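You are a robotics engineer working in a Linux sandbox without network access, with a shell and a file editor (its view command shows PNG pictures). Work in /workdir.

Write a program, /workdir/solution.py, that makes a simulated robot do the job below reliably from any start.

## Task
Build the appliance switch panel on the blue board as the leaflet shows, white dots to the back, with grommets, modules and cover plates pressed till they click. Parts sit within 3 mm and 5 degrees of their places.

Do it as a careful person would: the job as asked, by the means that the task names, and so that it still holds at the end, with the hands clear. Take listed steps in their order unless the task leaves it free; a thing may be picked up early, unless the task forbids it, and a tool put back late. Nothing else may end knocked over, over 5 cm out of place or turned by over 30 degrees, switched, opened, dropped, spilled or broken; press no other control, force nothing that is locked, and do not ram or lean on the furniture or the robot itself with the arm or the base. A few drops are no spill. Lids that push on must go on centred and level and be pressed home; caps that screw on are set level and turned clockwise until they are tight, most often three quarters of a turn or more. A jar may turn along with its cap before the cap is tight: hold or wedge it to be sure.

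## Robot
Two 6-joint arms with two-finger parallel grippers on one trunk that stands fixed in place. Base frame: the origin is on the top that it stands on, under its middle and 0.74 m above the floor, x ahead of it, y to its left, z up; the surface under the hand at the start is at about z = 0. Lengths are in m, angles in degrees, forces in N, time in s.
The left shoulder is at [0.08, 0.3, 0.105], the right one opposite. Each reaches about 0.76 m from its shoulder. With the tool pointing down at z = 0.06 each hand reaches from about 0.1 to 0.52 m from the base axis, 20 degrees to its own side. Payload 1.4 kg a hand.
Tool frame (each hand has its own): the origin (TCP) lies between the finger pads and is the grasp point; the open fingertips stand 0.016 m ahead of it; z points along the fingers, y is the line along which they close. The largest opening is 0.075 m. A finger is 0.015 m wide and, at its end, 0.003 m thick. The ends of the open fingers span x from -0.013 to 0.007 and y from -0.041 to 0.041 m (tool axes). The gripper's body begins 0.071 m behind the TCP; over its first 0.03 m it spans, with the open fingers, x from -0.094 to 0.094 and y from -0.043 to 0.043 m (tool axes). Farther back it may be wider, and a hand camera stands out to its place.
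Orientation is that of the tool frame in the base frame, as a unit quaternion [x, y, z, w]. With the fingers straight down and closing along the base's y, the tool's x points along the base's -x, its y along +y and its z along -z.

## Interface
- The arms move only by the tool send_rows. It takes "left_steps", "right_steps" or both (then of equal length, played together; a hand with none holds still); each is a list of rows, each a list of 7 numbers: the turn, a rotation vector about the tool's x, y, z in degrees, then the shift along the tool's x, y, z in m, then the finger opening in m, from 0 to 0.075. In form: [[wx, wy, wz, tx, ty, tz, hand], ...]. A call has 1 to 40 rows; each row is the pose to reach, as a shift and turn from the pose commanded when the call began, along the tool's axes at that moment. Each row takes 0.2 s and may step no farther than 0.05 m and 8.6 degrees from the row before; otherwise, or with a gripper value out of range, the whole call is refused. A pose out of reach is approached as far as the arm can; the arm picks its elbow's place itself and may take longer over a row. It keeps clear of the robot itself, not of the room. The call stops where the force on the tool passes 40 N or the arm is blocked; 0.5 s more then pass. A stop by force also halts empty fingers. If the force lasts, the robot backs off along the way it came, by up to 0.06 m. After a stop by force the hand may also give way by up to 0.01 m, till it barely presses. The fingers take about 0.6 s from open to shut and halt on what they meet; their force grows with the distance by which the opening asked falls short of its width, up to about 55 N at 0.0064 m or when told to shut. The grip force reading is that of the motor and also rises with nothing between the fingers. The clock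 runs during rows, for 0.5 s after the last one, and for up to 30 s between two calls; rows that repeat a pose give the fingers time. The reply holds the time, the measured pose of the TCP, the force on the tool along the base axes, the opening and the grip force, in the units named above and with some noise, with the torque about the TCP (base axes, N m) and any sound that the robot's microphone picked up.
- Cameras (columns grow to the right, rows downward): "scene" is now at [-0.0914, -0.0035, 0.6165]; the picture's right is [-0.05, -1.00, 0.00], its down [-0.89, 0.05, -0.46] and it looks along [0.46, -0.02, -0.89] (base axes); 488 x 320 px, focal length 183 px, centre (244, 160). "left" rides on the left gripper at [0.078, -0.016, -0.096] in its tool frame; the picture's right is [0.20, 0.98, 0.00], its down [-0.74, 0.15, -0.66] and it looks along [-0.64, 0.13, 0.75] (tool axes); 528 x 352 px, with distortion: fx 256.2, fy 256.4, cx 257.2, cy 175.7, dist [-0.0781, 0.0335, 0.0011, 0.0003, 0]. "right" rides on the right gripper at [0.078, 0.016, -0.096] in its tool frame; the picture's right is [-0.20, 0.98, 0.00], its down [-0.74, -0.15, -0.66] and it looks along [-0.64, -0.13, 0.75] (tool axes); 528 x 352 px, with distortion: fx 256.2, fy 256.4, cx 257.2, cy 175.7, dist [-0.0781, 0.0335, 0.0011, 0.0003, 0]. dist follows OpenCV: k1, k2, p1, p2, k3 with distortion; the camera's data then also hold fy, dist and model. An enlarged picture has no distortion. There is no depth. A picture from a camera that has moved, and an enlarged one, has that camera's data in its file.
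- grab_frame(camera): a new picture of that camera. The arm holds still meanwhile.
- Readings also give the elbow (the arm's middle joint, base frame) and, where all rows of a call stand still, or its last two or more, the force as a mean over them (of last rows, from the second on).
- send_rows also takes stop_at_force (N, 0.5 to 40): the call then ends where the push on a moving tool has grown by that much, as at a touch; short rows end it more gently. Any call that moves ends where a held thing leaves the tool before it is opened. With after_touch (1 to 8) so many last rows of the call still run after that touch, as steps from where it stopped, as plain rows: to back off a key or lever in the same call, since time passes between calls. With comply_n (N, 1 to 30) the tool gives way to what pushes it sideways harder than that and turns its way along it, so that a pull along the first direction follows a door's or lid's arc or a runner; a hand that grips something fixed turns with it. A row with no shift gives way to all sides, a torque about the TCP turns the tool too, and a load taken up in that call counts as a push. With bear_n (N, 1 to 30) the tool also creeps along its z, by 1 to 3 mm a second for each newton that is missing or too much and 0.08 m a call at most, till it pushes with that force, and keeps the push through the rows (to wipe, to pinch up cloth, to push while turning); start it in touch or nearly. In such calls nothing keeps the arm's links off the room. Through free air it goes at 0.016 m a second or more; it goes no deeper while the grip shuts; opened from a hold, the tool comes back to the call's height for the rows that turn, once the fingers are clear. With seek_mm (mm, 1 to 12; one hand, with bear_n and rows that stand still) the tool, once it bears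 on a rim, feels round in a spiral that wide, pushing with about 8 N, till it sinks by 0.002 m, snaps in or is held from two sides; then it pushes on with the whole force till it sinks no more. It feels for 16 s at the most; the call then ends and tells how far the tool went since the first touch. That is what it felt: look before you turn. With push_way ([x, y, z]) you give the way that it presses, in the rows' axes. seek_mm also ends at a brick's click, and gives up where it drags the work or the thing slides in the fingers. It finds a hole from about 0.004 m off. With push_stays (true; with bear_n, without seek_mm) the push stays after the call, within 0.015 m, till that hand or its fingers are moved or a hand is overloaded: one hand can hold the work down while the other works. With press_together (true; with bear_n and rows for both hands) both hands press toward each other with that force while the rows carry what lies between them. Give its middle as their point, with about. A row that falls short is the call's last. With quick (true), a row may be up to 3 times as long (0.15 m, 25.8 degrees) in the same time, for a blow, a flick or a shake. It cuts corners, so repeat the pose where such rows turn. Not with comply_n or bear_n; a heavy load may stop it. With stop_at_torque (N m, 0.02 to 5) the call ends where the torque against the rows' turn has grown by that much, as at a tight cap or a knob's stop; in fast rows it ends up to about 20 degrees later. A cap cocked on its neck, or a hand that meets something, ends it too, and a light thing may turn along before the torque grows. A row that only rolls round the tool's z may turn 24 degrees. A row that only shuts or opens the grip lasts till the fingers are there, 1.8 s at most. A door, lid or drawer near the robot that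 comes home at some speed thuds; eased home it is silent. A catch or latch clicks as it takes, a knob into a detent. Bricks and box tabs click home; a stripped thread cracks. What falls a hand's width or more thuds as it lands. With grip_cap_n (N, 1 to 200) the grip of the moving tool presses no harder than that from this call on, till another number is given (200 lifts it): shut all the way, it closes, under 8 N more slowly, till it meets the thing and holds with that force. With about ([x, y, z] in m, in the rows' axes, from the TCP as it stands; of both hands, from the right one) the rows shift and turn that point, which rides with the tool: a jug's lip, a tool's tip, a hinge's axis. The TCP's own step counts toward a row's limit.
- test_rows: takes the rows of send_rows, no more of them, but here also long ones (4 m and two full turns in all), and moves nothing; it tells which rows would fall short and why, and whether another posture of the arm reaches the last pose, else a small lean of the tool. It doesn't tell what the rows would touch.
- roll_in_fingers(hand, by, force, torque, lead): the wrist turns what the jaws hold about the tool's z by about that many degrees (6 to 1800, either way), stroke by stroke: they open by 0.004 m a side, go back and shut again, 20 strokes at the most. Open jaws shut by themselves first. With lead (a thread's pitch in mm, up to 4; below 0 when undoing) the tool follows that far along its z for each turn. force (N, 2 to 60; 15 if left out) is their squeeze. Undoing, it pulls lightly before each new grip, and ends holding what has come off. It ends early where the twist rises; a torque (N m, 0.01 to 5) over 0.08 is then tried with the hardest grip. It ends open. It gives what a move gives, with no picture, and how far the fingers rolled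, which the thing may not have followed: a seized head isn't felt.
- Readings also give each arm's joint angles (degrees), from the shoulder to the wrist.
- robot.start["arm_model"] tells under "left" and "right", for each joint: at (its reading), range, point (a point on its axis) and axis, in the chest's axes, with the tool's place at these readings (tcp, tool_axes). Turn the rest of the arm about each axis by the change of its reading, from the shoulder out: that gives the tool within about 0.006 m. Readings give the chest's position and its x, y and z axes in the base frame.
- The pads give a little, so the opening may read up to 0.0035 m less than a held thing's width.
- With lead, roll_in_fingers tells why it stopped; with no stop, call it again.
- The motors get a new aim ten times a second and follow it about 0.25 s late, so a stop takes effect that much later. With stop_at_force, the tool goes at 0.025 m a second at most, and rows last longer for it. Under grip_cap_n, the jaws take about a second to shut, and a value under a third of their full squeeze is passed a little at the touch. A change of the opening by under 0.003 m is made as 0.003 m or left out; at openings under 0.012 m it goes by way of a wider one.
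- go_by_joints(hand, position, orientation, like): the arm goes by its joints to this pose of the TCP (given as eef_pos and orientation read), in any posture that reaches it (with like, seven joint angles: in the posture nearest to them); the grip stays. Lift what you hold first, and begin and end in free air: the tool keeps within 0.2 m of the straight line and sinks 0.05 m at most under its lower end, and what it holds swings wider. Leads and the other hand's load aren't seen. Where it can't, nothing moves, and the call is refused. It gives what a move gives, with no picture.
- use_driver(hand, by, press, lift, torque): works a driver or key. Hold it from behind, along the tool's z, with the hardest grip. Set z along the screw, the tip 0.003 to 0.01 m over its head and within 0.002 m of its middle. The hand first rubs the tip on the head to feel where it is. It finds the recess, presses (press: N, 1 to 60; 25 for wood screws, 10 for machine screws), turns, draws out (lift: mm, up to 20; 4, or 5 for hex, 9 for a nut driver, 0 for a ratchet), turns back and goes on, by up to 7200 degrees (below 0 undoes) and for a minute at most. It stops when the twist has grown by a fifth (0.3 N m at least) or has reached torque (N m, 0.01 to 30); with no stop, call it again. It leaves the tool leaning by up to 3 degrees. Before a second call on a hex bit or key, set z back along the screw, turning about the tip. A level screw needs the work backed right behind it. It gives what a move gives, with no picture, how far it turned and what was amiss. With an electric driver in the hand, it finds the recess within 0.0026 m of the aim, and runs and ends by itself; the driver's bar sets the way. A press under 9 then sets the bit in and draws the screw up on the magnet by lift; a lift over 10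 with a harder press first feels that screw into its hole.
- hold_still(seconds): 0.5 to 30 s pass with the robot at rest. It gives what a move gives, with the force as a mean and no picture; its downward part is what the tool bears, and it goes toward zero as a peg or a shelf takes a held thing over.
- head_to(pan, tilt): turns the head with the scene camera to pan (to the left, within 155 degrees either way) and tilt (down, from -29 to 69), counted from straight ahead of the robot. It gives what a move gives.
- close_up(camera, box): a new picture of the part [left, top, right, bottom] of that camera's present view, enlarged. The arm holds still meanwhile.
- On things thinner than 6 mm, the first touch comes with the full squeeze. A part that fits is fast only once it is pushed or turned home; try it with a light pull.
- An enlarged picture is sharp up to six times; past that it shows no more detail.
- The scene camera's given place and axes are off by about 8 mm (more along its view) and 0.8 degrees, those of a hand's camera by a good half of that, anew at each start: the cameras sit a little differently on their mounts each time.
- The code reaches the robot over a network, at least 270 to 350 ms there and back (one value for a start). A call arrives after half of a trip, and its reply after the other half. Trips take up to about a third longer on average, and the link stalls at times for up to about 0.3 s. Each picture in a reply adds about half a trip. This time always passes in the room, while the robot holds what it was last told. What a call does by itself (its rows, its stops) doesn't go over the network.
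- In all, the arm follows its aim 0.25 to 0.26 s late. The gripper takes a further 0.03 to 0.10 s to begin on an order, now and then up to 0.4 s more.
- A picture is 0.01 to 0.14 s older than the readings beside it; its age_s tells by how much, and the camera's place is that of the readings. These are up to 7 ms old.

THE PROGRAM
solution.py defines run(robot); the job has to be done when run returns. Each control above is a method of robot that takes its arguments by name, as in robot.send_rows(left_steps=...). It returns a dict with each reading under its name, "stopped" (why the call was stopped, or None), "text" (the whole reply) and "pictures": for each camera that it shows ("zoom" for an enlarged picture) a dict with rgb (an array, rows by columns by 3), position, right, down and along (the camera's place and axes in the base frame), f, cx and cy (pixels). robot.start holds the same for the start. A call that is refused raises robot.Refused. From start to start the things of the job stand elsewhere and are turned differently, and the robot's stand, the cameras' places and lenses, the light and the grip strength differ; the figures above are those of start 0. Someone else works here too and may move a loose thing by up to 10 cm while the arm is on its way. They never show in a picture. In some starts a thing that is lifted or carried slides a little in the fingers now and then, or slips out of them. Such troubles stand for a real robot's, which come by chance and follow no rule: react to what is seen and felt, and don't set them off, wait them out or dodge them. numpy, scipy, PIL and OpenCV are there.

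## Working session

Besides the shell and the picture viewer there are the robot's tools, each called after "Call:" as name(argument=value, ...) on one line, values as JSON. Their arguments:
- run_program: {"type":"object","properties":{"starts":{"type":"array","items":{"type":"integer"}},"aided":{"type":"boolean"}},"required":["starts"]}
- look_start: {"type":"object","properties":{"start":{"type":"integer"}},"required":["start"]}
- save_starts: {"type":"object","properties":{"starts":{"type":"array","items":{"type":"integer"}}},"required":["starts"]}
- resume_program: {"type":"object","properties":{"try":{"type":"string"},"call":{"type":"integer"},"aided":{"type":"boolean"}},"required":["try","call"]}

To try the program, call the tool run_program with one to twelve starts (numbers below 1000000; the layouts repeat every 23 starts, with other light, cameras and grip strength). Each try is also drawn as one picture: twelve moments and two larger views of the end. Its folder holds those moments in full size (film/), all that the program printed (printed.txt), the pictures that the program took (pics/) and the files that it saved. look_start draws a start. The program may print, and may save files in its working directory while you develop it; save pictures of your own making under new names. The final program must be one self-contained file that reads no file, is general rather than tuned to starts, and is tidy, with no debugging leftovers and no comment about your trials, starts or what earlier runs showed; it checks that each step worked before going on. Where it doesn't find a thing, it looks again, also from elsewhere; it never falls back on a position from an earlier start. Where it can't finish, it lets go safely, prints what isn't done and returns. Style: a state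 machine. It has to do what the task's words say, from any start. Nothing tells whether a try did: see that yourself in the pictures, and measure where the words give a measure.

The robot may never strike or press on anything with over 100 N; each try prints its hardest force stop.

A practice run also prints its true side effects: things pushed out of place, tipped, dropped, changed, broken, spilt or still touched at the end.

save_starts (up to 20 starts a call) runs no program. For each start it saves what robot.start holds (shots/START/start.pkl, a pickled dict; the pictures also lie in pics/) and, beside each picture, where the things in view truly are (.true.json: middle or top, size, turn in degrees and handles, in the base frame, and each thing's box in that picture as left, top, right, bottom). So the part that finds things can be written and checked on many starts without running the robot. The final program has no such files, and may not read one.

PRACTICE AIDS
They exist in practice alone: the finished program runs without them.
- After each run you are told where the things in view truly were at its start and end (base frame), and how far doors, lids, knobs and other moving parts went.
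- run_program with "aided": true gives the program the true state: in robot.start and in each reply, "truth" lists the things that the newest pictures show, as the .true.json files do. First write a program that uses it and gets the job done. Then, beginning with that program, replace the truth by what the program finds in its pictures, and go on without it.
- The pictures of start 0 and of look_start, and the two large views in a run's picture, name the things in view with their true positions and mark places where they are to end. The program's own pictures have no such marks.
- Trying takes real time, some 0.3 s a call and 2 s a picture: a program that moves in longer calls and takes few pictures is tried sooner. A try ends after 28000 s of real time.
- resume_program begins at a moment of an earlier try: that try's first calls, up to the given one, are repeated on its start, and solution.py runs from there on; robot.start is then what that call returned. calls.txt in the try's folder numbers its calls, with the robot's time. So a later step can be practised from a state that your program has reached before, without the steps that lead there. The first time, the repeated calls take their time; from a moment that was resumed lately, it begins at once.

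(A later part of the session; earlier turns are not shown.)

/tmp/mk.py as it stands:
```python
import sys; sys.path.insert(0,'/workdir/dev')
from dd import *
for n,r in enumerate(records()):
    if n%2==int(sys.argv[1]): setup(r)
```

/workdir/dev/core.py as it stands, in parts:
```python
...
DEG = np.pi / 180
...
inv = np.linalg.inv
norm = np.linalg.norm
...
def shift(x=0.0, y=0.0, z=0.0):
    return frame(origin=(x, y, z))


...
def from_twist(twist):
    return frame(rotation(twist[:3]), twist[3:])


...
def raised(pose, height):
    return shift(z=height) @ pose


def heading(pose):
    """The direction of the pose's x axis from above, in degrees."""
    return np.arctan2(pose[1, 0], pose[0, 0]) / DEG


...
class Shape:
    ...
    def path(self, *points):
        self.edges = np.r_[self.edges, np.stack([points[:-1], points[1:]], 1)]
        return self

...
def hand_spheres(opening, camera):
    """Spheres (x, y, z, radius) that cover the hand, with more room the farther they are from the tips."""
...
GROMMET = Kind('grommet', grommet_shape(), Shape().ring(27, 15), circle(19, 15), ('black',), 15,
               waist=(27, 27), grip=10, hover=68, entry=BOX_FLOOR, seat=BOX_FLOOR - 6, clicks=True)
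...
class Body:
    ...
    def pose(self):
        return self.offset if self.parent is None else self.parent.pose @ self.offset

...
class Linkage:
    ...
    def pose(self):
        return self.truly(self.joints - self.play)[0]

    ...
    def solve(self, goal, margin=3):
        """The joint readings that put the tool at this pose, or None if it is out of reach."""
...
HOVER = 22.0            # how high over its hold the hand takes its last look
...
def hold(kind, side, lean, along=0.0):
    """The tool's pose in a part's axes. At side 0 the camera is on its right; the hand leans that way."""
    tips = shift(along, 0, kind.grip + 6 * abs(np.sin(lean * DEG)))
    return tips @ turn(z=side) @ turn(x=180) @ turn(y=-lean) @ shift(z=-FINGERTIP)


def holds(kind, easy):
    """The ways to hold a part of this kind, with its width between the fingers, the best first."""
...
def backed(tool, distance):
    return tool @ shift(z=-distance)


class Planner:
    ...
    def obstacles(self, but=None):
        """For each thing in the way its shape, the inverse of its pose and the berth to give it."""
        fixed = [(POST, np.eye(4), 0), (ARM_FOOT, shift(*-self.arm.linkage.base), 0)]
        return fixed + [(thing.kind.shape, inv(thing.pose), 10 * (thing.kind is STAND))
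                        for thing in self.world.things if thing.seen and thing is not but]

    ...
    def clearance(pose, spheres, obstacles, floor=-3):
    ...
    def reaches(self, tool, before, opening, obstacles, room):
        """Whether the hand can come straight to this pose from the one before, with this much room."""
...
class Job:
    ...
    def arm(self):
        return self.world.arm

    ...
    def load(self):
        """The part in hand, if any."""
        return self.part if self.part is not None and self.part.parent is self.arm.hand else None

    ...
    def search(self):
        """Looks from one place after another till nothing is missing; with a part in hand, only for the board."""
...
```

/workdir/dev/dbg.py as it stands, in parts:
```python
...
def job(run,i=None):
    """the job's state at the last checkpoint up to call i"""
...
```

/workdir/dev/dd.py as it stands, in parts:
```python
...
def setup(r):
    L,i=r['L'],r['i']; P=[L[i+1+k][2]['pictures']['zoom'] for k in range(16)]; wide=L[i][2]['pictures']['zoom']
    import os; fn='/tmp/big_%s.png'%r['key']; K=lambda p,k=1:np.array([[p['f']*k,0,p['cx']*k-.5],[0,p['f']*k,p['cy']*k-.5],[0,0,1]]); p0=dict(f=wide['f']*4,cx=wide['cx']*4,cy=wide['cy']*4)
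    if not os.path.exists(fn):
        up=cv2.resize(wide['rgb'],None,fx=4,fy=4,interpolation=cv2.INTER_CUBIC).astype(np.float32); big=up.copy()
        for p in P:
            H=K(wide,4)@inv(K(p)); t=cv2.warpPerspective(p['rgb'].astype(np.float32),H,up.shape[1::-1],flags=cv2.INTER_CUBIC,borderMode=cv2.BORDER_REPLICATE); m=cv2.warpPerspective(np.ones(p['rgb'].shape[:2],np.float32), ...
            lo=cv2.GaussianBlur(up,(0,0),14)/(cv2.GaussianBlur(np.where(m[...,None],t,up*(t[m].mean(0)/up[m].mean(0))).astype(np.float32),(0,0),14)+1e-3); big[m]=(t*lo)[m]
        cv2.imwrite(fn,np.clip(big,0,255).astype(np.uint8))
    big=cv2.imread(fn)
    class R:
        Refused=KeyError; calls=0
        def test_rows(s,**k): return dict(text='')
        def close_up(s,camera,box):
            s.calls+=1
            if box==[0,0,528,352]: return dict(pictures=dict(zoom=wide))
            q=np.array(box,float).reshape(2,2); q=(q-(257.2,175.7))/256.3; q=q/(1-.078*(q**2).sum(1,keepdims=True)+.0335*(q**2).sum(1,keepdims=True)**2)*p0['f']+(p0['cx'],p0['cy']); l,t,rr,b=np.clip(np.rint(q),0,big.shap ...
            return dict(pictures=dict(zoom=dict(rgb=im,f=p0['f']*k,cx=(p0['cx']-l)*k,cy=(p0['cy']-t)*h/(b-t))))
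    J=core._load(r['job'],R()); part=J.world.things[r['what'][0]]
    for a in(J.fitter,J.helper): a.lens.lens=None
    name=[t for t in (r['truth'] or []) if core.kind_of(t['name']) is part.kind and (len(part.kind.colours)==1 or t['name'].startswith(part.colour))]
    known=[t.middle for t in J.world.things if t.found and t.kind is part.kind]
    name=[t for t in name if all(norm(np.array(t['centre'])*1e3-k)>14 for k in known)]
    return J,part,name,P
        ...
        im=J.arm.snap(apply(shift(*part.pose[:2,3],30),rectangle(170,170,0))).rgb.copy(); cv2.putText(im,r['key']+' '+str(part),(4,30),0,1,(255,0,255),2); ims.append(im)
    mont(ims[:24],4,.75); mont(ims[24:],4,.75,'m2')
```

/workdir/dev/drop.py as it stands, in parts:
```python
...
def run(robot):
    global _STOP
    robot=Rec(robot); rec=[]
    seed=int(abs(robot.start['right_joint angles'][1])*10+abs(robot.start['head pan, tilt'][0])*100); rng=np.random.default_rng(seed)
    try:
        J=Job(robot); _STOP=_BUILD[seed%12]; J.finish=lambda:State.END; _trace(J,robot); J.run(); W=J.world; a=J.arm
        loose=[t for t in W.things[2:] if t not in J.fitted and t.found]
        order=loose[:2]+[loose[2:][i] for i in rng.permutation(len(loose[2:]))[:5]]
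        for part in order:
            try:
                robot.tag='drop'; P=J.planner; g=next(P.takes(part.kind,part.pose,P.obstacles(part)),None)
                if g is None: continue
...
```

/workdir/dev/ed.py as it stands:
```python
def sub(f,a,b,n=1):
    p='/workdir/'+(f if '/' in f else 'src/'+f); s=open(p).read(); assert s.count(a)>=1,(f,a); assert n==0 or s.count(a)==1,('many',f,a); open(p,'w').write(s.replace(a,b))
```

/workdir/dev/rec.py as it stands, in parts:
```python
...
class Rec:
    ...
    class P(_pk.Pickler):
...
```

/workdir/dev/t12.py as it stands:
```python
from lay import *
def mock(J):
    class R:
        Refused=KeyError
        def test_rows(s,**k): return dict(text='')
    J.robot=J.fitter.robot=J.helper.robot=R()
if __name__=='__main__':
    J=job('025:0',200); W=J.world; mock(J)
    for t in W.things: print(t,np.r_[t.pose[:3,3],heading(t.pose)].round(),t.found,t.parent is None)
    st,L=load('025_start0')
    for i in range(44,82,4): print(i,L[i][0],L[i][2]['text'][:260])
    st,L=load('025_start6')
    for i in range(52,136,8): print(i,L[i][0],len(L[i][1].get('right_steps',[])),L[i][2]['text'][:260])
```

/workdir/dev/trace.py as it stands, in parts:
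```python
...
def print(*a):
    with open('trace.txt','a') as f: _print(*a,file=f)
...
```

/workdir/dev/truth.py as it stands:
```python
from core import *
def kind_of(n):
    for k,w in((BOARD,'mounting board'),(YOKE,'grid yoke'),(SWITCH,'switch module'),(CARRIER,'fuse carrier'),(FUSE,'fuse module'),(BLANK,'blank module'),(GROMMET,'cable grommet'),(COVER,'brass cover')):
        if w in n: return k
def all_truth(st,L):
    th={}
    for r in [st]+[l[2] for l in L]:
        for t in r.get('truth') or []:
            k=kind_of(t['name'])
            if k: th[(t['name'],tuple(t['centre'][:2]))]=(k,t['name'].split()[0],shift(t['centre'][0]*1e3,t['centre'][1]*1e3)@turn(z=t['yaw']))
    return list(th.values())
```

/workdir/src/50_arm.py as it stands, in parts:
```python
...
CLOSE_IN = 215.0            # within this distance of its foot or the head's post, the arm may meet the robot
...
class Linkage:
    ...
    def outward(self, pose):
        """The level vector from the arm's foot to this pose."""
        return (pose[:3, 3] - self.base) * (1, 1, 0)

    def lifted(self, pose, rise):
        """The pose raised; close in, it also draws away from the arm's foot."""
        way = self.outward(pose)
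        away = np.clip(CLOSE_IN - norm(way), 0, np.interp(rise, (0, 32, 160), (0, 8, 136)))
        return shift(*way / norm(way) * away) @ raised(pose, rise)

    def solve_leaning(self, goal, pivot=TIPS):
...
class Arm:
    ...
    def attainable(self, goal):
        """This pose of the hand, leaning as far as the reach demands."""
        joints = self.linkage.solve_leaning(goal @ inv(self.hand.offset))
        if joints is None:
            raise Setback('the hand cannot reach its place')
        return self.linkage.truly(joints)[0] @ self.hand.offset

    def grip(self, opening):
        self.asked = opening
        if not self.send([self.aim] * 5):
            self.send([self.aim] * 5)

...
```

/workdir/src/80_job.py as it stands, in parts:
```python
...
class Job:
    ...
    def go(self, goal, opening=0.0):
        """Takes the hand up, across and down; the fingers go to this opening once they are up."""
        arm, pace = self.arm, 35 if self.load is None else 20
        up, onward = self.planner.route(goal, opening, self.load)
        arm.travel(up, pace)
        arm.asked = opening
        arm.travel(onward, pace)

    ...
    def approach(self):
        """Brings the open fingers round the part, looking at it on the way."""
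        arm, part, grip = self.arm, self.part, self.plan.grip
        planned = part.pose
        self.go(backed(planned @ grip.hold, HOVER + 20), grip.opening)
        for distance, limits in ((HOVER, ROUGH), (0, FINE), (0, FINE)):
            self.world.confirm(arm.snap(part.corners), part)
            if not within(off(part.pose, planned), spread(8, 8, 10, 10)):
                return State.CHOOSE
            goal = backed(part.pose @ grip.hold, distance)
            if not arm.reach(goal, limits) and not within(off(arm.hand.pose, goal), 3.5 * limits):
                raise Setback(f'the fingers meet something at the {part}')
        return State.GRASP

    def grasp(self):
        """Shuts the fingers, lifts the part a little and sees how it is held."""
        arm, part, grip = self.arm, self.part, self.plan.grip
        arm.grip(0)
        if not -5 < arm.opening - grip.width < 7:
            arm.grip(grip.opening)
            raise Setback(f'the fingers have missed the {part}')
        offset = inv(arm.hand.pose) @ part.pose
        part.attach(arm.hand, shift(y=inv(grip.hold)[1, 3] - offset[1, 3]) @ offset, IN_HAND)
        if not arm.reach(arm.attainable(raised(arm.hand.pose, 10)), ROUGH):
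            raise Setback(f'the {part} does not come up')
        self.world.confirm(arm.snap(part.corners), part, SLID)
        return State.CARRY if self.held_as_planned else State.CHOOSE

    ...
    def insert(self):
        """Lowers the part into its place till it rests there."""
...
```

```bash
cd /workdir/dev && cat selfan2.py | head -40; cat lay.py | head -50; cat /tmp/mk0.log /tmp/mk1.log; ls /tmp/big* | wc -l
```

```text
from dbg import *
from scipy.optimize import least_squares
D=pickle.load(open('selfD.pkl','rb'))
st=pickle.load(open('/workdir/shots/0/start.pkl','rb'))
class R: start=st
J=Job(R); L=J.fitter.linkage; mount=J.fitter.mount
T=np.array([shift(*-L.base)@d[5] for d in D]); op=np.array([d[4] for d in D]); Q=np.array([d[6] for d in D])
def seg(p,a,b):
    t=np.clip(((p-a)*(b-a)).sum(-1)/((b-a)**2).sum(-1),0,1); return norm(p-a-t[...,None]*(b-a),axis=-1)
def box(p,c,h):
    d=np.abs(p-c)-h; return norm(np.maximum(d,0),axis=1)+np.minimum(d.max(1),0)
u=np.c_[np.cos(Q[:,0]),np.sin(Q[:,0]),0*op]
def model(x,detail=False):
    cam=x[0:4]; side=x[4:9]; side2=x[9:14]; body=x[14:]
    out=[]
    S=[(np.tile(cam[:3],(len(op),1)),cam[3])]
    for s in (side,side2):
        for k in(-1,1): S.append((np.c_[s[0]+0*op,k*(s[1]+s[4]*op),s[2]+0*op],s[3]))
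    for p,r in S:
        w=np.einsum('nij,nj->ni',T[:,:3,:3],p)+T[:,:3,3]
        out.append(seg(w,u*body[0],u*body[0]+[0,0,body[1]])-r-45)
        out.append(box(w,np.array([body[2],0,0]),np.array([50,body[3],body[4]]))-r)
    out=np.array(out)
    return (out.min(0),out.argmin(0)) if detail else out.min(0)
best=None; rng=np.random.default_rng(0)
for t in range(12):
    x0=np.r_[89,19,-110,27, 0,45,-85,22,0.1, 0,30,-66,10,.5, 15,130,-10,80,70]; x0=x0*(1+.2*rng.normal(size=len(x0))*(t>0))
    r=least_squares(model,x0,loss='soft_l1',f_scale=2,max_nfev=60)
    if best is None or r.cost<best.cost: best=r
r=best
print(r.x.round(1)); e,k=model(r.x,True); print(np.percentile(e,[0,1,5,25,50,75,95,99,100]),np.bincount(k))
for i in np.argsort(-np.abs(e))[:15]: print(np.round(D[i][:5]),round(D[i][7]),np.degrees(Q[i]).round(),e[i].round(),k[i])
from dbg import *
import json
from truth import kind_of
STANDS={13:(528,-262)}
def layout(n):
    st=pickle.load(open(f'/workdir/shots/{n}/start.pkl','rb')); th={}
    for f in glob.glob(f'/workdir/shots/{n}/pics/*.true.json'):
        for t in json.load(open(f))['things']:
            k=kind_of(t['name'])
            if k: th[t['name'],tuple(t['centre'][:2])]=(k,t['name'].split()[0],shift(t['centre'][0]*1e3,t['centre'][1]*1e3)@turn(z=t['yaw']))
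    class R:
        start=st
        def test_rows(**k): return dict(text='')
    J=Job(R); W=J.world
    for k,c,T in th.values():
        t=[t for t in W.missing(k) if t.colour==c or len(k.colours)==1][0]; t.attach(None,T,np.zeros(6)); t.seen=t.found=True
    W.stand.attach(None,shift(*STANDS.get(n,(W.board.pose[0,3]+225,W.board.pose[1,3]-20)))@turn(z=-90),np.zeros(6)); W.stand.seen=W.stand.found=True
    return J
def descr(G):
    return 's%d l%d a%d'%(round(heading(G))%360,round(np.arctan2(-G[:3,2]@np.r_[G[:2,0]/norm(G[:2,0]),0],-G[2,2])/DEG),round(apply(G,TIPS)[0]))
if __name__=='__main__':
  for n in map(int,sys.argv[1:]):
    J=layout(n); W=J.world; out=[]; t0=time.time()
    for s in LEAFLET:
        C=[t for t in W.things if t not in J.fitted and t.kind is s.kind and t.colour==s.colour]; o=s.kind.name[:2]+':'; J.tries=0; J.part=C[0]
        if not any(t.found for t in C): C[0].attach(W.board,seat_of(s),np.zeros(6)); C[0].seen=C[0].found=True; J.fitted.append(C[0]); continue
        for _ in range(4):
            try: st=J.choose()
            except Setback as e: o+='NONE%s'%[np.r_[t.pose[:2,3],heading(t.pose)].round() for t in C if t.found]; J.part=[t for t in C if t.found][0]; break
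            p=J.plan
            if p.on_board: o+=descr(p.grip.hold); break
            o+='%s(%s %dmm %d°) '%('L' if st is State.SWAP else 'R',descr(p.grip.hold),*apart(J.part.pose,p.goal)); J.part.attach(None,p.goal,np.zeros(6))
        out.append(o); J.part.attach(W.board,seat_of(s),np.zeros(6)); J.fitted.append(J.part)
    print(n,'%.0fs'%(time.time()-t0),' | '.join(x for x in out if not x.endswith(':s0 l0 a0')).replace(' a0','').replace('s0 ',''),flush=True)
0ls: cannot access '/tmp/big*': No such file or directory
```

```bash
cd /workdir/dev && ps aux | grep mk.py | head; ls /tmp/big* | wc -l; cat /tmp/mk0.log /tmp/mk1.log; python3 - <<'E'
from dbg import *
import core
from t12 import mock
st,L=load('029_start23')
for i in range(186,196): print(i,L[i][0],L[i][3],len(L[i][1].get('right_steps',[])),L[i][2]['text'][:220].replace('\n','|'), L[i][2].get('right_joint angles'))
J=job('029:23',345); mock(J); P=J.planner; part=J.world.things[3]; ob=P.obstacles(part)
for room,spare in ((3,12),(1.2,7),(.2,4)):
    out=[]
    for g,w in holds(part.kind,False):
        T=part.pose@g
        if P.reaches(T,backed(T,HOVER),w+spare,ob,room): 
            q=J.arm.linkage.solve(T); out.append((round(heading(T)),round(np.arctan2(-g[:3,2]@np.r_[g[:2,0]/norm(g[:2,0]),0],-g[2,2])/DEG)))
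    print(room,len(out),sorted(out))
E
```

```text
agent     7855  0.0  0.0   4320  2660 ?        S    19:08   0:00 grep mk.py
2
186 test_rows choose 14 every row is in reach None
187 test_rows choose 14 every row is in reach None
188 test_rows choose 14 every row is in reach None
189 test_rows choose 14 every row is in reach None
190 test_rows approach 26 every row is in reach None
191 send_rows approach 22 clock: 140.6|left_eef_pos: [0.1755, 0.4384, 0.1975]|left_orientation: [-0.412, 0.885, 0.092, 0.196]|left_contact_force: [-0.2, 0.4, 0.1]|left_wrist_torque: [0.0, 0.0, 0.01]|left_opening: 0.075|left_grip_force: 0.1|left_j [-62.8, -6.0, 0.0, 131.0, 74.1, 86.0, 10.0]
192 close_up approach 0 3.93 times; it has an f, cx and cy of its own None
193 send_rows approach 4 clock: 142.2|left_eef_pos: [0.1755, 0.4384, 0.1975]|left_orientation: [-0.412, 0.885, 0.092, 0.196]|left_contact_force: [0.3, -0.6, 0.3]|left_wrist_torque: [0.0, 0.02, -0.01]|left_opening: 0.075|left_grip_force: 0.0|left [-63.0, -6.1, 0.0, 131.4, 73.7, 86.1, 9.9]
194 send_rows recover 3 clock: 143.7|left_eef_pos: [0.1755, 0.4384, 0.1975]|left_orientation: [-0.412, 0.885, 0.092, 0.196]|left_contact_force: [-0.1, 0.3, 0.1]|left_mean force: [-0.36, 0.11, 0.05]|left_wrist_torque: [-0.02, -0.01, 0.03]|left_o [-62.9, -6.1, 0.0, 131.4, 73.7, 86.0, 9.9]
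195 test_rows choose 14 right hand would fall short: row 10, 11, 12, 13, 14 (row 10: the arm would meet the robot's body; short by 0.015 m and 0.0 degrees; no clear posture reaches the last pose from here) None
3 43 [(-179, -30), (-179, -20), (-164, -30), (-164, -20), (-149, -37), (-149, -30), (46, -44), (46, -37), (46, -30), (61, -50), (61, -44), (61, -37), (61, -30), (61, -20), (76, -50), (76, -44), (76, -37), (76, -30), (76, -20), (76, -10), (91, -50), (91, -44), (91, -37), (91, -30), (91, -20), (91, -10), (106, -50), (106, -44), (106, -37), (106, -30), (106, -20), (121, -50), (121, -44), (121, -37), (121, -30), (121, -20), (136, -37), (136, -30), (136, -20), (151, -30), (151, -20), (166, -30), (166, -20)]
1.2 48 [(-179, -37), (-179, -30), (-179, -20), (-164, -30), (-164, -20), (-149, -37), (-149, -30), (-149, -20), (31, -44), (46, -44), (46, -37), (46, -30), (61, -50), (61, -44), (61, -37), (61, -30), (61, -20), (76, -50), (76, -44), (76, -37), (76, -30), (76, -20), (76, -10), (91, -50), (91, -44), (91, -37), (91, -30), (91, -20), (91, -10), (91, 0), (106, -50), (106, -44), (106, -37), (106, -30), (106, -20), (121, -50), (121, -44), (121, -37), (121, -30), (121, -20), (136, -37), (136, -30), (136, -20), (151, -30), (151, -20), (166, -37), (166, -30), (166, -20)]
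0.2 50 [(-179, -37), (-179, -30), (-179, -20), (-164, -30), (-164, -20), (-149, -37), (-149, -30), (-149, -20), (-134, -37), (31, -44), (46, -50), (46, -44), (46, -37), (46, -30), (61, -50), (61, -44), (61, -37), (61, -30), (61, -20), (76, -50), (76, -44), (76, -37), (76, -30), (76, -20), (76, -10), (91, -50), (91, -44), (91, -37), (91, -30), (91, -20), (91, -10), (91, 0), (106, -50), (106, -44), (106, -37), (106, -30), (106, -20), (121, -50), (121, -44), (121, -37), (121, -30), (121, -20), (136, -37), (136, -30), (136, -20), (151, -30), (151, -20), (166, -37), (166, -30), (166, -20)]
```

```bash
cd /workdir/dev && cat selfmap2.py; cat selfan.py | head -30
```

```text
def run(robot):
    J=Job(robot); J.prepare(); arm=J.fitter; L=arm.linkage
    arm.travel([np.radians([-30,0,110,60,90,0])]); arm.grip(31)
    G=shift(117,-365); way=L.outward(G)/norm(L.outward(G)); steps=np.arange(36,-27,-2)
    print('side', *['%7d'%l for l in range(-60,-5,5)])
    for side in range(30,211,15):
        o=''
        for lean in range(-60,-5,5):
            T=G@hold(GROMMET,side,lean); m=[]
            for P in (T,backed(T,22)):
                poses=[raised(shift(*way*120)@P,60),shift(*way*70)@P]+[shift(*way*d)@P for d in steps]
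                if L.solve(P,0) is None: m.append(None); continue
                t=robot.test_rows(**arm.rows(poses,31))['text']; f=re.search(r'fall short: row ([\d, ]*)\(',t)
                bad=[int(x) for x in f[1].split(',')] if f else []; bad=[b for b in bad if b>2]
                m.append(-steps[bad[0]-3]-1 if bad else 27)
            o+='%8s'%('-' if None in m else '%d/%d'%tuple(m))
        print('%3d '%side,o)
from dbg import *
import re
from scipy.optimize import least_squares
O=pickle.load(open('../runs/024_start0/self.pkl','rb'))
st=pickle.load(open('/workdir/shots/0/start.pkl','rb'))
class R: start=st
J=Job(R); L=J.fitter.linkage; mount=J.fitter.mount
D=[]
for b,z,roll,lean,op,poses,t in O:
    m=re.search(r'\(row (\d+): (.*?); short by ([\d.]+) m and ([\d.]+)',t)
    if not m or 'body' not in m[2] or int(m[1])<4 or float(m[4])>1: continue
    P=poses[int(m[1])-1]; u=np.r_[np.cos(b*DEG),np.sin(b*DEG),0]; P=shift(*(u*1e3*float(m[3])))@P
    q=L.solve(P,margin=-1)
    if q is None: continue
    D.append((b,z,roll,lean,op,P,q,norm(P[:2,3]-L.base[:2])))
print(len(D),len(O))
pickle.dump(D,open('selfD.pkl','wb'))
# present model
for b,z,roll,lean,op,P,q,r in sorted(D,key=lambda d:d[2])[::12]:
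    S=hand_spheres(op,mount); pts=apply(P,S[:,:3])-L.base
    d=np.hypot(np.hypot(pts[:,0],pts[:,1])-0,np.maximum(pts[:,2]-130,0))-S[:,3]; k=d.argmin()
    print('b%4.0f z%4.0f roll%5.0f lean%4.0f op%d r%4.0f'%(b,z,roll,lean,op,r),np.degrees(q).round(),'%.0f'%d[k],S[k].round(),pts[k].round())
```

```bash
cd /workdir && cat runs/028_start0/printed.txt; cd dev; python3 - <<'E'
from dbg import *
import re
st,L=load('029_start23')
J=job('029:23',100); a=J.arm; G=J.world.things[3].pose; print(G[:3,3])
for i in range(44,190):
    n,k,r,t=L[i]
    if n!='test_rows': continue
    R=k['right_steps']; P=[a.aim@from_twist(np.r_[np.radians(x[:3]),np.array(x[3:6])*1e3]) for x in R]
    T=P[-3]; g=inv(G)@T; m=re.search(r'row ([\d, ]*)\(row \d+: (.*?); short by ([\d.]+)',r['text'])
    print(i,'%d/%d op%d'%(heading(T),np.arctan2(-g[:3,2]@np.r_[g[:2,0]/norm(g[:2,0]),0],-g[2,2])/DEG,R[0][6]*1e3),(m[1].replace(' ',''),m[3]) if m else 'OK',end=' | ')
E
```

```text
side     -60     -55     -50     -45     -40     -35     -30     -25     -20     -15     -10
 30   -37/-37 -37/-37 -37/-37 -37/-37 -37/-37 -37/-37 -37/-37 -37/-37 -37/-37 -37/-37 -37/-35
 45   -37/-31 -37/-31 -37/-33 -37/-31 -37/-31 -37/-31 -37/-31 -33/-29 -33/-29 -33/-27 -33/-25
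 60   -23/-15 -25/-17 -25/-17 -27/-19 -27/-19 -25/-19 -25/-19 -25/-19 -25/-17 -25/-17 -25/-17
 75    -11/-7  -13/-7  -13/-7  -15/-9  -17/-9  -19/-9 -19/-11 -19/-11 -19/-11 -21/-11 -21/-11
 90    -3/-37   -5/-1   -5/-1   -7/-3   -7/-3   -9/-3  -11/-5  -13/-5  -15/-7  -17/-9  -19/-9
105     5/-37   3/-37     1/3    -1/3    -1/1    -3/1   -3/-1   -5/-3   -7/-3  -11/-3  -13/-7
120    13/-37  11/-37    7/11     7/9     5/7     3/5     1/5    -3/3   -11/1  -21/-7 -31/-17
135   -37/-37  17/-37   15/17   13/15   11/15    5/13    -5/9   -15/3  -29/-9 -37/-23 -37/-37
150   -37/-37  25/-37   23/25   17/23   11/21    1/17    -9/9   -19/1 -31/-13 -37/-25 -37/-37
165    27/-37   27/27   23/27   17/27    7/23   -1/15   -11/9  -21/-1 -31/-13 -37/-23 -37/-35
180     27/27   23/27   17/27    9/25    1/17   -7/11   -13/3  -19/-5 -23/-11 -27/-15 -27/-19
195     21/27   13/27    7/21    1/15   -5/11    -7/7    -9/1   -9/-1   -7/-1    -3/1   -7/-5
210      7/21    1/13   -3/11    -5/9    -5/7    -3/5    -1/5     1/3   -5/-3   -9/-9 -13/-13
[ 118.53 -364.3     0.  ]
44 76/-9 op39 ('12', '0.018') | 45 -178/-19 op39 ('11,12,13,14', '0.018') | 46 -163/-19 op39 ('11,12,13', '0.011') | 47 61/-18 op39 ('11,12,13', '0.018') | 48 76/-19 op39 ('12', '0.023') | 49 106/-19 op39 OK | 50 121/-19 op39 ('11,12,13', '0.007') | 51 136/-19 op39 ('10,11,12,13,14', '0.007') | 52 151/-19 op39 ('10,11,12,13,14', '0.009') | 53 166/-19 op39 ('10,11,12,13,14', '0.006') | 54 -178/-29 op39 ('11,12,13', '0.004') | 55 -163/-29 op39 ('11,12,13', '0.006') | 56 -148/-29 op39 ('12', '0.023') | 57 46/-28 op39 ('10,11,12,13,14', '0.013') | 58 61/-28 op39 ('11,12,13', '0.019') | 59 76/-29 op39 ('12,13', '0.024') | 60 91/-9 op39 ('12', '0.009') | 61 106/-29 op39 OK | 62 121/-29 op39 ('12', '0.007') | 63 136/-29 op39 ('12,13', '0.016')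 | 64 151/-29 op39 ('12,13', '0.019') | 65 166/-29 op39 ('12,13', '0.02') | 66 -148/-36 op39 ('12,13', '0.024') | 67 46/-35 op39 ('10,11,12,13,14', '0.016') | 68 61/-35 op39 ('10,11,12,13,14', '0.005') | 69 76/-36 op39 ('12,13', '0.025') | 70 106/-36 op39 OK | 71 121/-36 op39 OK | 72 136/-36 op39 OK | 73 91/-19 op39 ('12', '0.009') | 74 46/-42 op39 ('9,10,11,12,13,14', '0.004') | 75 61/-43 op39 ('10,11,12,13,14', '0.007') | 76 76/-43 op39 ('12,13', '0.023') | 77 106/-43 op39 OK | 78 121/-43 op39 OK | 79 46/-48 op39 ('9,10,11,12,13,14', '0.008') | 80 61/-49 op39 ('10,11,12,13,14', '0.009') | 81 76/-49 op39 ('12,13', '0.02') | 82 91/-29 op39 ('12', '0.007') | 83 106/-49 op39 OK | 84 121/-49 op39 OK | 85 91/-36 op39 ('12', '0.004') | 86 91/-43 op39 OK | 87 91/-49 op39 OK | 88 76/-9 op34 ('12', '0.018') | 89 -178/-19 op34 ('11,12,13,14', '0.018') | 90 -163/-19 op34 ('11,12,13', '0.01') | 91 -148/-19 op34 ('12', '0.017') | 92 61/-18 op34 ('11,12,13', '0.018') | 93 76/-19 op34 ('12', '0.023') | 94 91/0 op34 ('11,12,13', '0.014') | 95 106/-19 op34 OK | 96 121/-19 op34 ('11,12,13', '0.007') | 97 136/-19 op34 ('10,11,12,13,14', '0.006') | 98 151/-19 op34 ('10,11,12,13,14', '0.01') | 99 166/-19 op34 ('10,11,12,13,14', '0.005') | 100 -178/-29 op34 ('11,12,13', '0.004') | 101 -163/-29 op34 ('11,12,13', '0.005') | 102 -148/-29 op34 ('12', '0.023') | 103 46/-28 op34 ('10,11,12,13,14', '0.013') | 104 61/-28 op34 ('11,12,13', '0.019') | 105 76/-29 op34 ('12', '0.024') | 106 91/-9 op34 ('12', '0.009') | 107 106/-29 op34 OK | 108 121/-29 op34 ('12', '0.007') | 109 136/-29 op34 ('12,13', '0.016') | 110 151/-29 op34 ('12,13', '0.019') | 111 166/-29 op34 ('12,13', '0.02') | 112 -178/-36 op34 ('12', '0.014') | 113 -148/-36 op34 ('12,13', '0.023') | 114 46/-35 op34 ('10,11,12,13,14', '0.016')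 | 115 61/-35 op34 ('10,11,12,13,14', '0.005') | 116 76/-36 op34 ('12,13', '0.024') | 117 106/-36 op34 OK | 118 121/-36 op34 OK | 119 136/-36 op34 OK | 120 166/-36 op34 ('12', '0.005') | 121 91/-19 op34 ('12', '0.008') | 122 31/-42 op34 ('9,10,11,12,13,14', '0.007') | 123 46/-42 op34 ('9,10,11,12,13,14', '0.004') | 124 61/-43 op34 ('10,11,12,13,14', '0.007') | 125 76/-43 op34 ('12,13', '0.023') | 126 106/-43 op34 OK | 127 121/-43 op34 OK | 128 46/-48 op34 ('9,10,11,12,13,14', '0.008') | 129 61/-49 op34 ('10,11,12,13,14', '0.009') | 130 76/-49 op34 ('12,13', '0.019') | 131 91/-29 op34 ('12', '0.007') | 132 106/-49 op34 OK | 133 121/-49 op34 OK | 134 91/-36 op34 ('12', '0.004') | 135 91/-43 op34 OK | 136 91/-49 op34 OK | 137 76/-9 op31 ('12', '0.01') | 138 -178/-19 op31 ('11,12,13', '0.015') | 139 -163/-19 op31 ('11,12,13', '0.006') | 140 -148/-19 op31 OK | 141 61/-18 op31 ('11,12,13', '0.007') | 142 76/-19 op31 ('12', '0.012') | 143 91/0 op31 ('12', '0.02') | 144 106/-19 op31 OK | 145 121/-19 op31 ('11,12,13', '0.003') | 146 136/-19 op31 ('11,12,13,14', '0.018') | 147 151/-19 op31 ('11,12,13,14', '0.019') | 148 166/-19 op31 ('11,12,13,14', '0.016') | 149 -178/-29 op31 ('12,13', '0.023') | 150 -163/-29 op31 ('12,13', '0.023') | 151 -148/-29 op31 ('12', '0.014') | 152 46/-28 op31 ('10,11,12,13,14', '0.01') | 153 61/-28 op31 ('11,12,13', '0.01') | 154 76/-29 op31 ('12', '0.014') | 155 91/-9 op31 OK | 156 106/-29 op31 OK | 157 121/-29 op31 OK | 158 136/-29 op31 ('12', '0.011') | 159 151/-29 op31 ('12', '0.015') | 160 166/-29 op31 ('12,13', '0.016') | 161 -178/-36 op31 ('12', '0.008') | 162 -148/-36 op31 ('12', '0.017') | 163 -133/-36 op31 ('12', '0.012') | 164 46/-35 op31 ('10,11,12,13,14', '0.014') | 165 61/-35 op31 ('11,12,13', '0.012') | 166 76/-36 op31 ('12', '0.016') | 167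 106/-36 op31 OK | 168 121/-36 op31 OK | 169 136/-36 op31 OK | 170 166/-36 op31 OK | 171 91/-19 op31 OK | 172 31/-42 op31 ('9,10,11,12,13,14', '0.006') | 173 46/-42 op31 ('10,11,12,13,14', '0.018') | 174 61/-43 op31 ('11,12,13', '0.014') | 175 76/-43 op31 ('12', '0.014') | 176 106/-43 op31 OK | 177 121/-43 op31 OK | 178 47/-48 op31 ('9,10,11,12,13,14', '0.006') | 179 61/-49 op31 ('11,12,13,14', '0.015') | 180 76/-49 op31 ('12', '0.009') | 181 91/-29 op31 OK | 182 106/-49 op31 OK | 183 121/-49 op31 OK | 184 91/-36 op31 OK | 185 91/-43 op31 OK | 186 91/-49 op31 OK | 187 -88/1 op39 OK | 188 -88/1 op39 OK | 189 -83/1 op39 OK | 
```

```bash
cd /workdir/dev; python3 - <<'E'
from dbg import *
import re
st,L=load('029_start23')
import core
J=job('029:23',400); a=J.arm; G=J.world.things[3].pose; print(G[:3,3],np.degrees(a.joints), a.aim[:3,3])
i0=[i for i,l in enumerate(L) if l[3]=='choose' and i>380][0]; print(i0)
for i in range(i0,i0+45):
    n,k,r,t=L[i]
    if n!='test_rows': continue
    R=k['right_steps']; P=[a.aim@from_twist(np.r_[np.radians(x[:3]),np.array(x[3:6])*1e3]) for x in R]
    T=P[-3]; g=inv(G)@T; m=re.search(r'row ([\d, ]*)\(row \d+: (.*?); short by ([\d.]+)',r['text'])
    print(i,'%d/%d op%d'%(heading(T),np.arctan2(-g[:3,2]@np.r_[g[:2,0]/norm(g[:2,0]),0],-g[2,2])/DEG,R[0][6]*1e3),(m[1].replace(' ',''),m[3]) if m else 'OK',end=' | ')
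print()
print(a.linkage.errors.round(4)); print(np.degrees(a.linkage.limits).round())
from t12 import mock
mock(J); P=J.planner; ob=P.obstacles(J.world.things[3]); S=hand_spheres(34,a.camera.offset)
for side in (120,135,150,165,180):
  for lean in (-37,-44,-50,-56):
    T=shift(*G[:3,3])@hold(GROMMET,side,lean); q=a.linkage.solve(T,-5); q2=a.linkage.solve(backed(T,22),-5)
    print(side,lean,None if q is None else np.degrees(q).round(),None if q2 is None else np.degrees(q2).round(),[round(P.clearance(T,S,[o],floor=-1e3)) for o in ob if P.clearance(T,S,[o],floor=-1e3)<8], round(P.clearance(T,S,[])),[i for i,o in enumerate(ob) if P.clearance(T,S,[o],floor=-1e3)<8])
E
```

```text
[ 117.43 -363.92   -0.02] [ 35.04  21.52  85.75  72.65  91.26 -53.02] [ 363.93 -137.2   101.01]
383
383 76/-8 op39 ('10,11,12,13,14', '0.013') | 384 -178/-19 op39 ('11,12,13,14', '0.018') | 385 -163/-19 op39 ('11,12,13', '0.011') | 386 61/-18 op39 ('10,11,12,13,14', '0.015') | 387 76/-18 op39 ('10,11,12,13,14', '0.015') | 388 106/-19 op39 ('10,11,12,13,14', '0.009') | 389 121/-19 op39 ('10,11,12,13,14', '0.007') | 390 136/-19 op39 ('10,11,12,13,14', '0.012') | 391 151/-19 op39 ('10,11,12,13,14', '0.013') | 392 166/-19 op39 ('10,11,12,13,14', '0.009') | 393 -178/-29 op39 ('11,12,13', '0.005') | 394 -163/-29 op39 ('11,12,13', '0.006') | 395 -148/-29 op39 ('11,12', '0.003') | 396 47/-28 op39 ('10,11,12,13,14', '0.019') | 397 61/-28 op39 ('10,11,12,13,14', '0.019') | 398 76/-28 op39 ('10,11,12,13,14', '0.019') | 399 91/-9 op39 ('10,11,12,13,14', '0.013') | 400 106/-29 op39 ('10,11,12,13,14', '0.011') | 401 121/-29 op39 ('11,12,13,14', '0.017') | 402 136/-29 op39 ('12,13,14', '0.019') | 403 151/-29 op39 ('12,13,14', '0.021') | 404 166/-29 op39 ('12,13', '0.022') | 405 -147/-36 op39 ('11,12,13', '0.003')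 | 406 47/-35 op39 ('9,10,11,12,13,14', '0.004') | 407 62/-35 op39 ('9,10,11,12,13,14', '0.006') | 408 76/-35 op39 ('9,10,11,12,13,14', '0.004') | 409 106/-36 op39 ('10,11,12,13,14', '0.011') | 410 121/-36 op39 ('11,12,13,14', '0.01') | 411 136/-36 op39 ('13,14', '0.005') | 412 91/-19 op39 ('10,11,12,13,14', '0.014') | 413 47/-42 op39 ('9,10,11,12,13,14', '0.008') | 414 62/-42 op39 ('9,10,11,12,13,14', '0.008') | 415 77/-42 op39 ('9,10,11,12,13,14', '0.007') | 416 106/-43 op39 ('10,11,12,13,14', '0.011') | 417 121/-43 op39 ('12,13,14', '0.008') | 418 62/-48 op39 ('9,10,11,12,13,14', '0.012') | 419 77/-48 op39 ('9,10,11,12,13,14', '0.009') | 420 91/-29 op39 ('10,11,12,13,14', '0.016') | 421 107/-49 op39 ('10,11,12,13,14', '0.011') | 422 122/-49 op39 ('13,14', '0.015') | 423 91/-35 op39 ('10,11,12,13,14', '0.018') | 424 91/-42 op39 ('10,11,12,13,14', '0.018') | 425 92/-48 op39 ('10,11,12,13,14', '0.018') | 426 76/-8 op34 ('10,11,12,13,14', '0.013') | 427 -178/-19 op34 ('11,12,13,14', '0.018') | 
[[ 0.01  0.01  0.    0.02 -0.01  0.02]
 [ 0.    0.   -0.    0.    0.   -0.  ]
 [-0.   -0.01  0.   -0.56 -0.3  -1.92]
 [ 0.   -0.01  0.   -0.83 -0.07 -1.07]]
[[-148.  173.]
 [ -88.  118.]
 [  30.  175.]
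 [ -88.   88.]
 [   2.  178.]
 [-118.  118.]]
120 -37 [-56.  15. 131.  71.  88.   3.] [-56.  15. 126.  76.  88.   3.] [] 12 []
120 -44 [-56.  22. 128.  73.  87.   2.] [-56.  22. 123.  78.  88.   2.] [] 12 []
120 -50 [-56.  28. 125.  76.  87.   2.] [-56.  29. 120.  81.  87.   2.] [] 4 []
120 -56 [-56.  34. 122.  79.  87.   1.] [-56.  35. 117.  84.  87.   1.] [] -8 []
135 -37 [-46.  15. 131.  71.  91.  -2.] [-46.  15. 126.  76.  91.  -2.] [6] 12 [10]
135 -44 [-46.  23. 127.  74.  91.  -2.] [-46.  23. 122.  79.  91.  -2.] [4] 12 [10]
135 -50 [-46.  29. 124.  76.  91.  -2.] [-46.  29. 119.  81.  91.  -2.] [3] 4 [10]
135 -56 [-46.  35. 122.  79.  91.  -2.] [-46.  35. 116.  84.  91.  -2.] [2] -8 [10]
150 -37 [-37.  15. 131.  70.  94.  -6.] [-36.  15. 126.  76.  94.  -6.] [-1] 12 [10]
150 -44 [-36.  22. 128.  73.  95.  -6.] [-36.  22. 123.  78.  94.  -5.] [-7] 12 [10]
150 -50 [-36.  28. 125.  76.  95.  -5.] [-36.  29. 120.  81.  95.  -5.] [-9] 4 [10]
150 -56 [-36.  34. 122.  79.  95.  -4.] [-36.  35. 117.  83.  95.  -4.] [-11] -8 [10]
165 -37 [-27.  14. 133.  70.  98. -11.] [-27.  13. 128.  75.  97. -10.] [4] 12 [10]
165 -44 [-27.  21. 129.  72.  98.  -9.] [-26.  21. 125.  77.  98.  -9.] [-3] 12 [10]
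165 -50 [-26.  27. 127.  75.  99.  -8.] [-26.  28. 122.  80.  98.  -8.] [-9] 4 [10]
165 -56 [-26.  34. 124.  77.  99.  -7.] [-25.  34. 119.  82.  99.  -7.] [-22] -8 [10]
180 -37 [-18.  12. 135.  69. 101. -15.] [-17.  11. 130.  74. 100. -15.] [5, 7] 12 [10, 17]
180 -44 [-17.  19. 132.  71. 102. -13.] [-16.  19. 127.  76. 101. -13.] [-2, 7] 12 [10, 17]
180 -50 [-16.  26. 129.  73. 102. -12.] [-15.  26. 125.  78. 102. -11.] [-9, 7] 4 [10, 17]
180 -56 [-16.  32. 127.  76. 103. -10.] [-15.  32. 122.  81. 102.  -9.] [-20, -3, 7] -8 [10, 12, 17]
```

```bash
cd /workdir && cat > /tmp/e.py <<'E'
import sys; sys.path.insert(0,'/workdir/dev')
from ed import sub
sub('50_arm.py','''        """The pose raised; close in, it also draws away from the arm's foot."""
        way = self.outward(pose)
        away = np.clip(CLOSE_IN - norm(way), 0, np.interp(rise, (0, 32, 160), (0, 8, 136)))
        return shift(*way / norm(way) * away) @ raised(pose, rise)
''','''        """The pose raised; close in, it also draws away from the arm's foot, the more so if the fingers point there."""
        distance = norm(self.outward(pose))
        way = self.outward(pose) / distance
        away = max(np.interp(rise, (0, 32, 160), (0, 8, 136)), -rise * pose[:3, 2] @ way)
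        return shift(*way * np.clip(CLOSE_IN - distance, 0, away)) @ raised(pose, rise)
''')
sub('80_job.py','self.go(backed(planned @ grip.hold, HOVER + 20), grip.opening)','self.go(arm.linkage.lifted(backed(planned @ grip.hold, HOVER), 20), grip.opening)')
sub('80_job.py','arm.attainable(raised(arm.hand.pose, 10))','arm.attainable(arm.linkage.lifted(arm.hand.pose, 10))')
E
python3 /tmp/e.py && python3 dev/build.py rec.py opt.py trace.py; while pgrep -f mk.py >/dev/null; do sleep 5; done; ls /tmp/big* | wc -l; cat /tmp/mk?.log
```

```text
Still running in the background as job /tmp/bash_jobs.1000/8e72b927f52b (pid 7927).
```

```bash
kill -- -$(cat /tmp/bash_jobs.1000/8e72b927f52b/pid) 2>/dev/null; ps aux | grep "mk.p[y]" | cut -c1-200; ls /tmp/big* | wc -l; cat /tmp/mk?.log; cd /workdir; grep -n "lifted" src/*.py
```

```text
109
src/50_arm.py:112:    def lifted(self, pose, rise):
src/70_planner.py:81:        poses = [linkage.lifted(before, rise) for rise in (96, 64, 32, 16, 0)] + [linkage.lifted(tool, rise) for rise in (0, 16, 32)]
src/70_planner.py:148:        ups = [arm.joints] + [linkage.solve_leaning(linkage.lifted(arm.hand.pose, rise)) for rise in rises[1:]]
src/70_planner.py:149:        downs = [goal] if goal.ndim == 1 else [linkage.solve_leaning(linkage.lifted(goal, rise)) for rise in rises]
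src/80_job.py:217:        self.go(arm.linkage.lifted(backed(planned @ grip.hold, HOVER), 20), grip.opening)
src/80_job.py:236:        if not arm.reach(arm.attainable(arm.linkage.lifted(arm.hand.pose, 10)), ROUGH):
```

```bash
cd /workdir/dev && export OMP_NUM_THREADS=1; for i in $(seq 100); do ps aux | grep -q "mk.p[y] [01]" || break; sleep 5; done; ls /tmp/big* | wc -l; mkdir -p /workdir/cache && cp /tmp/big_*.png /workdir/cache/ && sed -i "s#/tmp/big_#/workdir/cache/big_#" dd.py
```

```text
147
```

```bash
cd /workdir/dev && export OMP_NUM_THREADS=1; sed -i "s#if not ims: print.*#pass#; s#mont(ims\[:24\],4,.75); mont(ims\[24:\],4,.75,'m2')#mont(ims[:25],5,.7); mont(ims[25:],5,.7,'m2')#" dd.py && python3 dd.py | sed 's/array//g; s/  */ /g'
```

```text
0:561 steel yoke [363. -72.] [(([364., -70., 60.]), 1)]
3:155 steel yoke [ 368. -125.] [(([ 376., -121., 60.]), 0)]
3:234 steel yoke [288. -63.] [(([293., -28., 38.]), 30), (([ 376., -121., 60.]), 0)]
3:312 green switch [ 362. -182.] [(([ 385., -166., 61.]), 31)]
3:395 red switch [ 389. -110.] [(([ 399., -114., 75.]), 0)]
3:471 brass cover [ 369. -132.] [(([ 343., -146., 51.]), 90)]
3:552 yellow switch [ 363. -296.] [(([ 460., -312., 13.]), 86)]
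3:627 white fuse [ 308. -175.] [(([ 305., -169., 42.]), 83)]
7:212 red switch [ 372. -123.] [(([ 461., -187., 13.]), 86)]
7:287 green switch [ 365. -164.] [(([ 360., -146., 77.]), 86)]
7:363 black carrier [ 267. -155.] [(([ 278., -149., 69.]), 106)]
9:184 red switch [313. -92.] [(([320., -97., 64.]), 0)]
9:266 green switch [ 373. -148.] [(([ 387., -149., 40.]), 0)]
9:345 white fuse [ 232. -132.] []
9:423 yellow switch [ 336. -289.] [(([ 306., -288., 20.]), 78)]
9:498 black carrier [ 240. -167.] [(([ 257., -173., 35.]), 0)]
12:268 black grommet [ 371. -139.] [(([ 362., -150., 36.]), 71)]
12:345 black grommet [ 351. -126.] [(([ 345., -131., 33.]), 47), (([ 362., -150., 36.]), 69)]
12:420 white fuse [ 303. -158.] []
12:496 green switch [ 338. -199.] [(([ 260., -257., 13.]), 86)]
13:199 red switch [354. -94.] [(([357., -93., 64.]), 0)]
13:279 blue switch [ 376. -212.] []
13:366 brass cover [453. -64.] []
13:448 white fuse [ 306. -203.] []
15:366 grey blank [ 324. -148.] [(([ 314., -149., 76.]), 33)]
15:444 white fuse [ 318. -198.] [(([ 319., -201., 76.]), 34)]
15:519 black carrier [ 270. -164.] [(([ 285., -158., 47.]), 83)]
15:595 white fuse [ 294. -150.] [(([ 319., -201., 76.]), 34)]
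15:672 brass cover [ 373. -126.] [(([ 475., -128., 8.]), 180)]
15:750 brown carrier [ 234. -221.] [(([ 228., -218., 32.]), 0)]
15:832 brass cover [ 386. -120.] [(([ 475., -128., 8.]), 180), (([ 449., -120., 26.]), 166)]
16:144 steel yoke [ 369. -121.] [(([ 373., -123., 54.]), 24)]
16:223 steel yoke [263. -24.] [(([270., -14., 37.]), 28), (([ 373., -123., 54.]), 24)]
16:298 grey blank [ 325. -120.] [(([ 330., -123., 74.]), 0)]
16:373 green switch [ 349. -221.] [(([ 268., -306., 20.]), 78)]
16:448 red switch [ 438. -208.] [(([ 524., -192., 13.]), 86)]
16:532 brass cover [410. -96.] [(([ 494., -123., 8.]), 180)]
18:441 grey blank [ 368. -145.] [(([ 408., -294., 13.]), 86)]
18:519 white fuse [ 404. -164.] [(([ 512., -104., 18.]), 180)]
18:597 black carrier [ 246. -140.] [(([ 225., -151., 32.]), 180)]
18:678 brown carrier [ 310. -131.] [(([ 269., -118., 68.]), 81)]
18:759 white fuse [ 306. -142.] [(([ 295., -145., 82.]), 0), (([ 512., -104., 18.]), 180)]
18:839 brass cover [432. -46.] [(([397., 143., 8.]), 0), (([428., -39., 18.]), 22)]
18:917 white fuse [ 339. -140.] [(([ 292., -146., 82.]), 0), (([ 512., -104., 18.]), 180)]
1:572 brown carrier [ 333. -212.] [(([ 272., -339., 11.]), 180)]
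1:650 black carrier [ 316. -155.] []
1:730 red carrier [ 327. -201.] []
1:807 brass cover [430. -41.] []
1:887 brass cover [459. -96.] []
```

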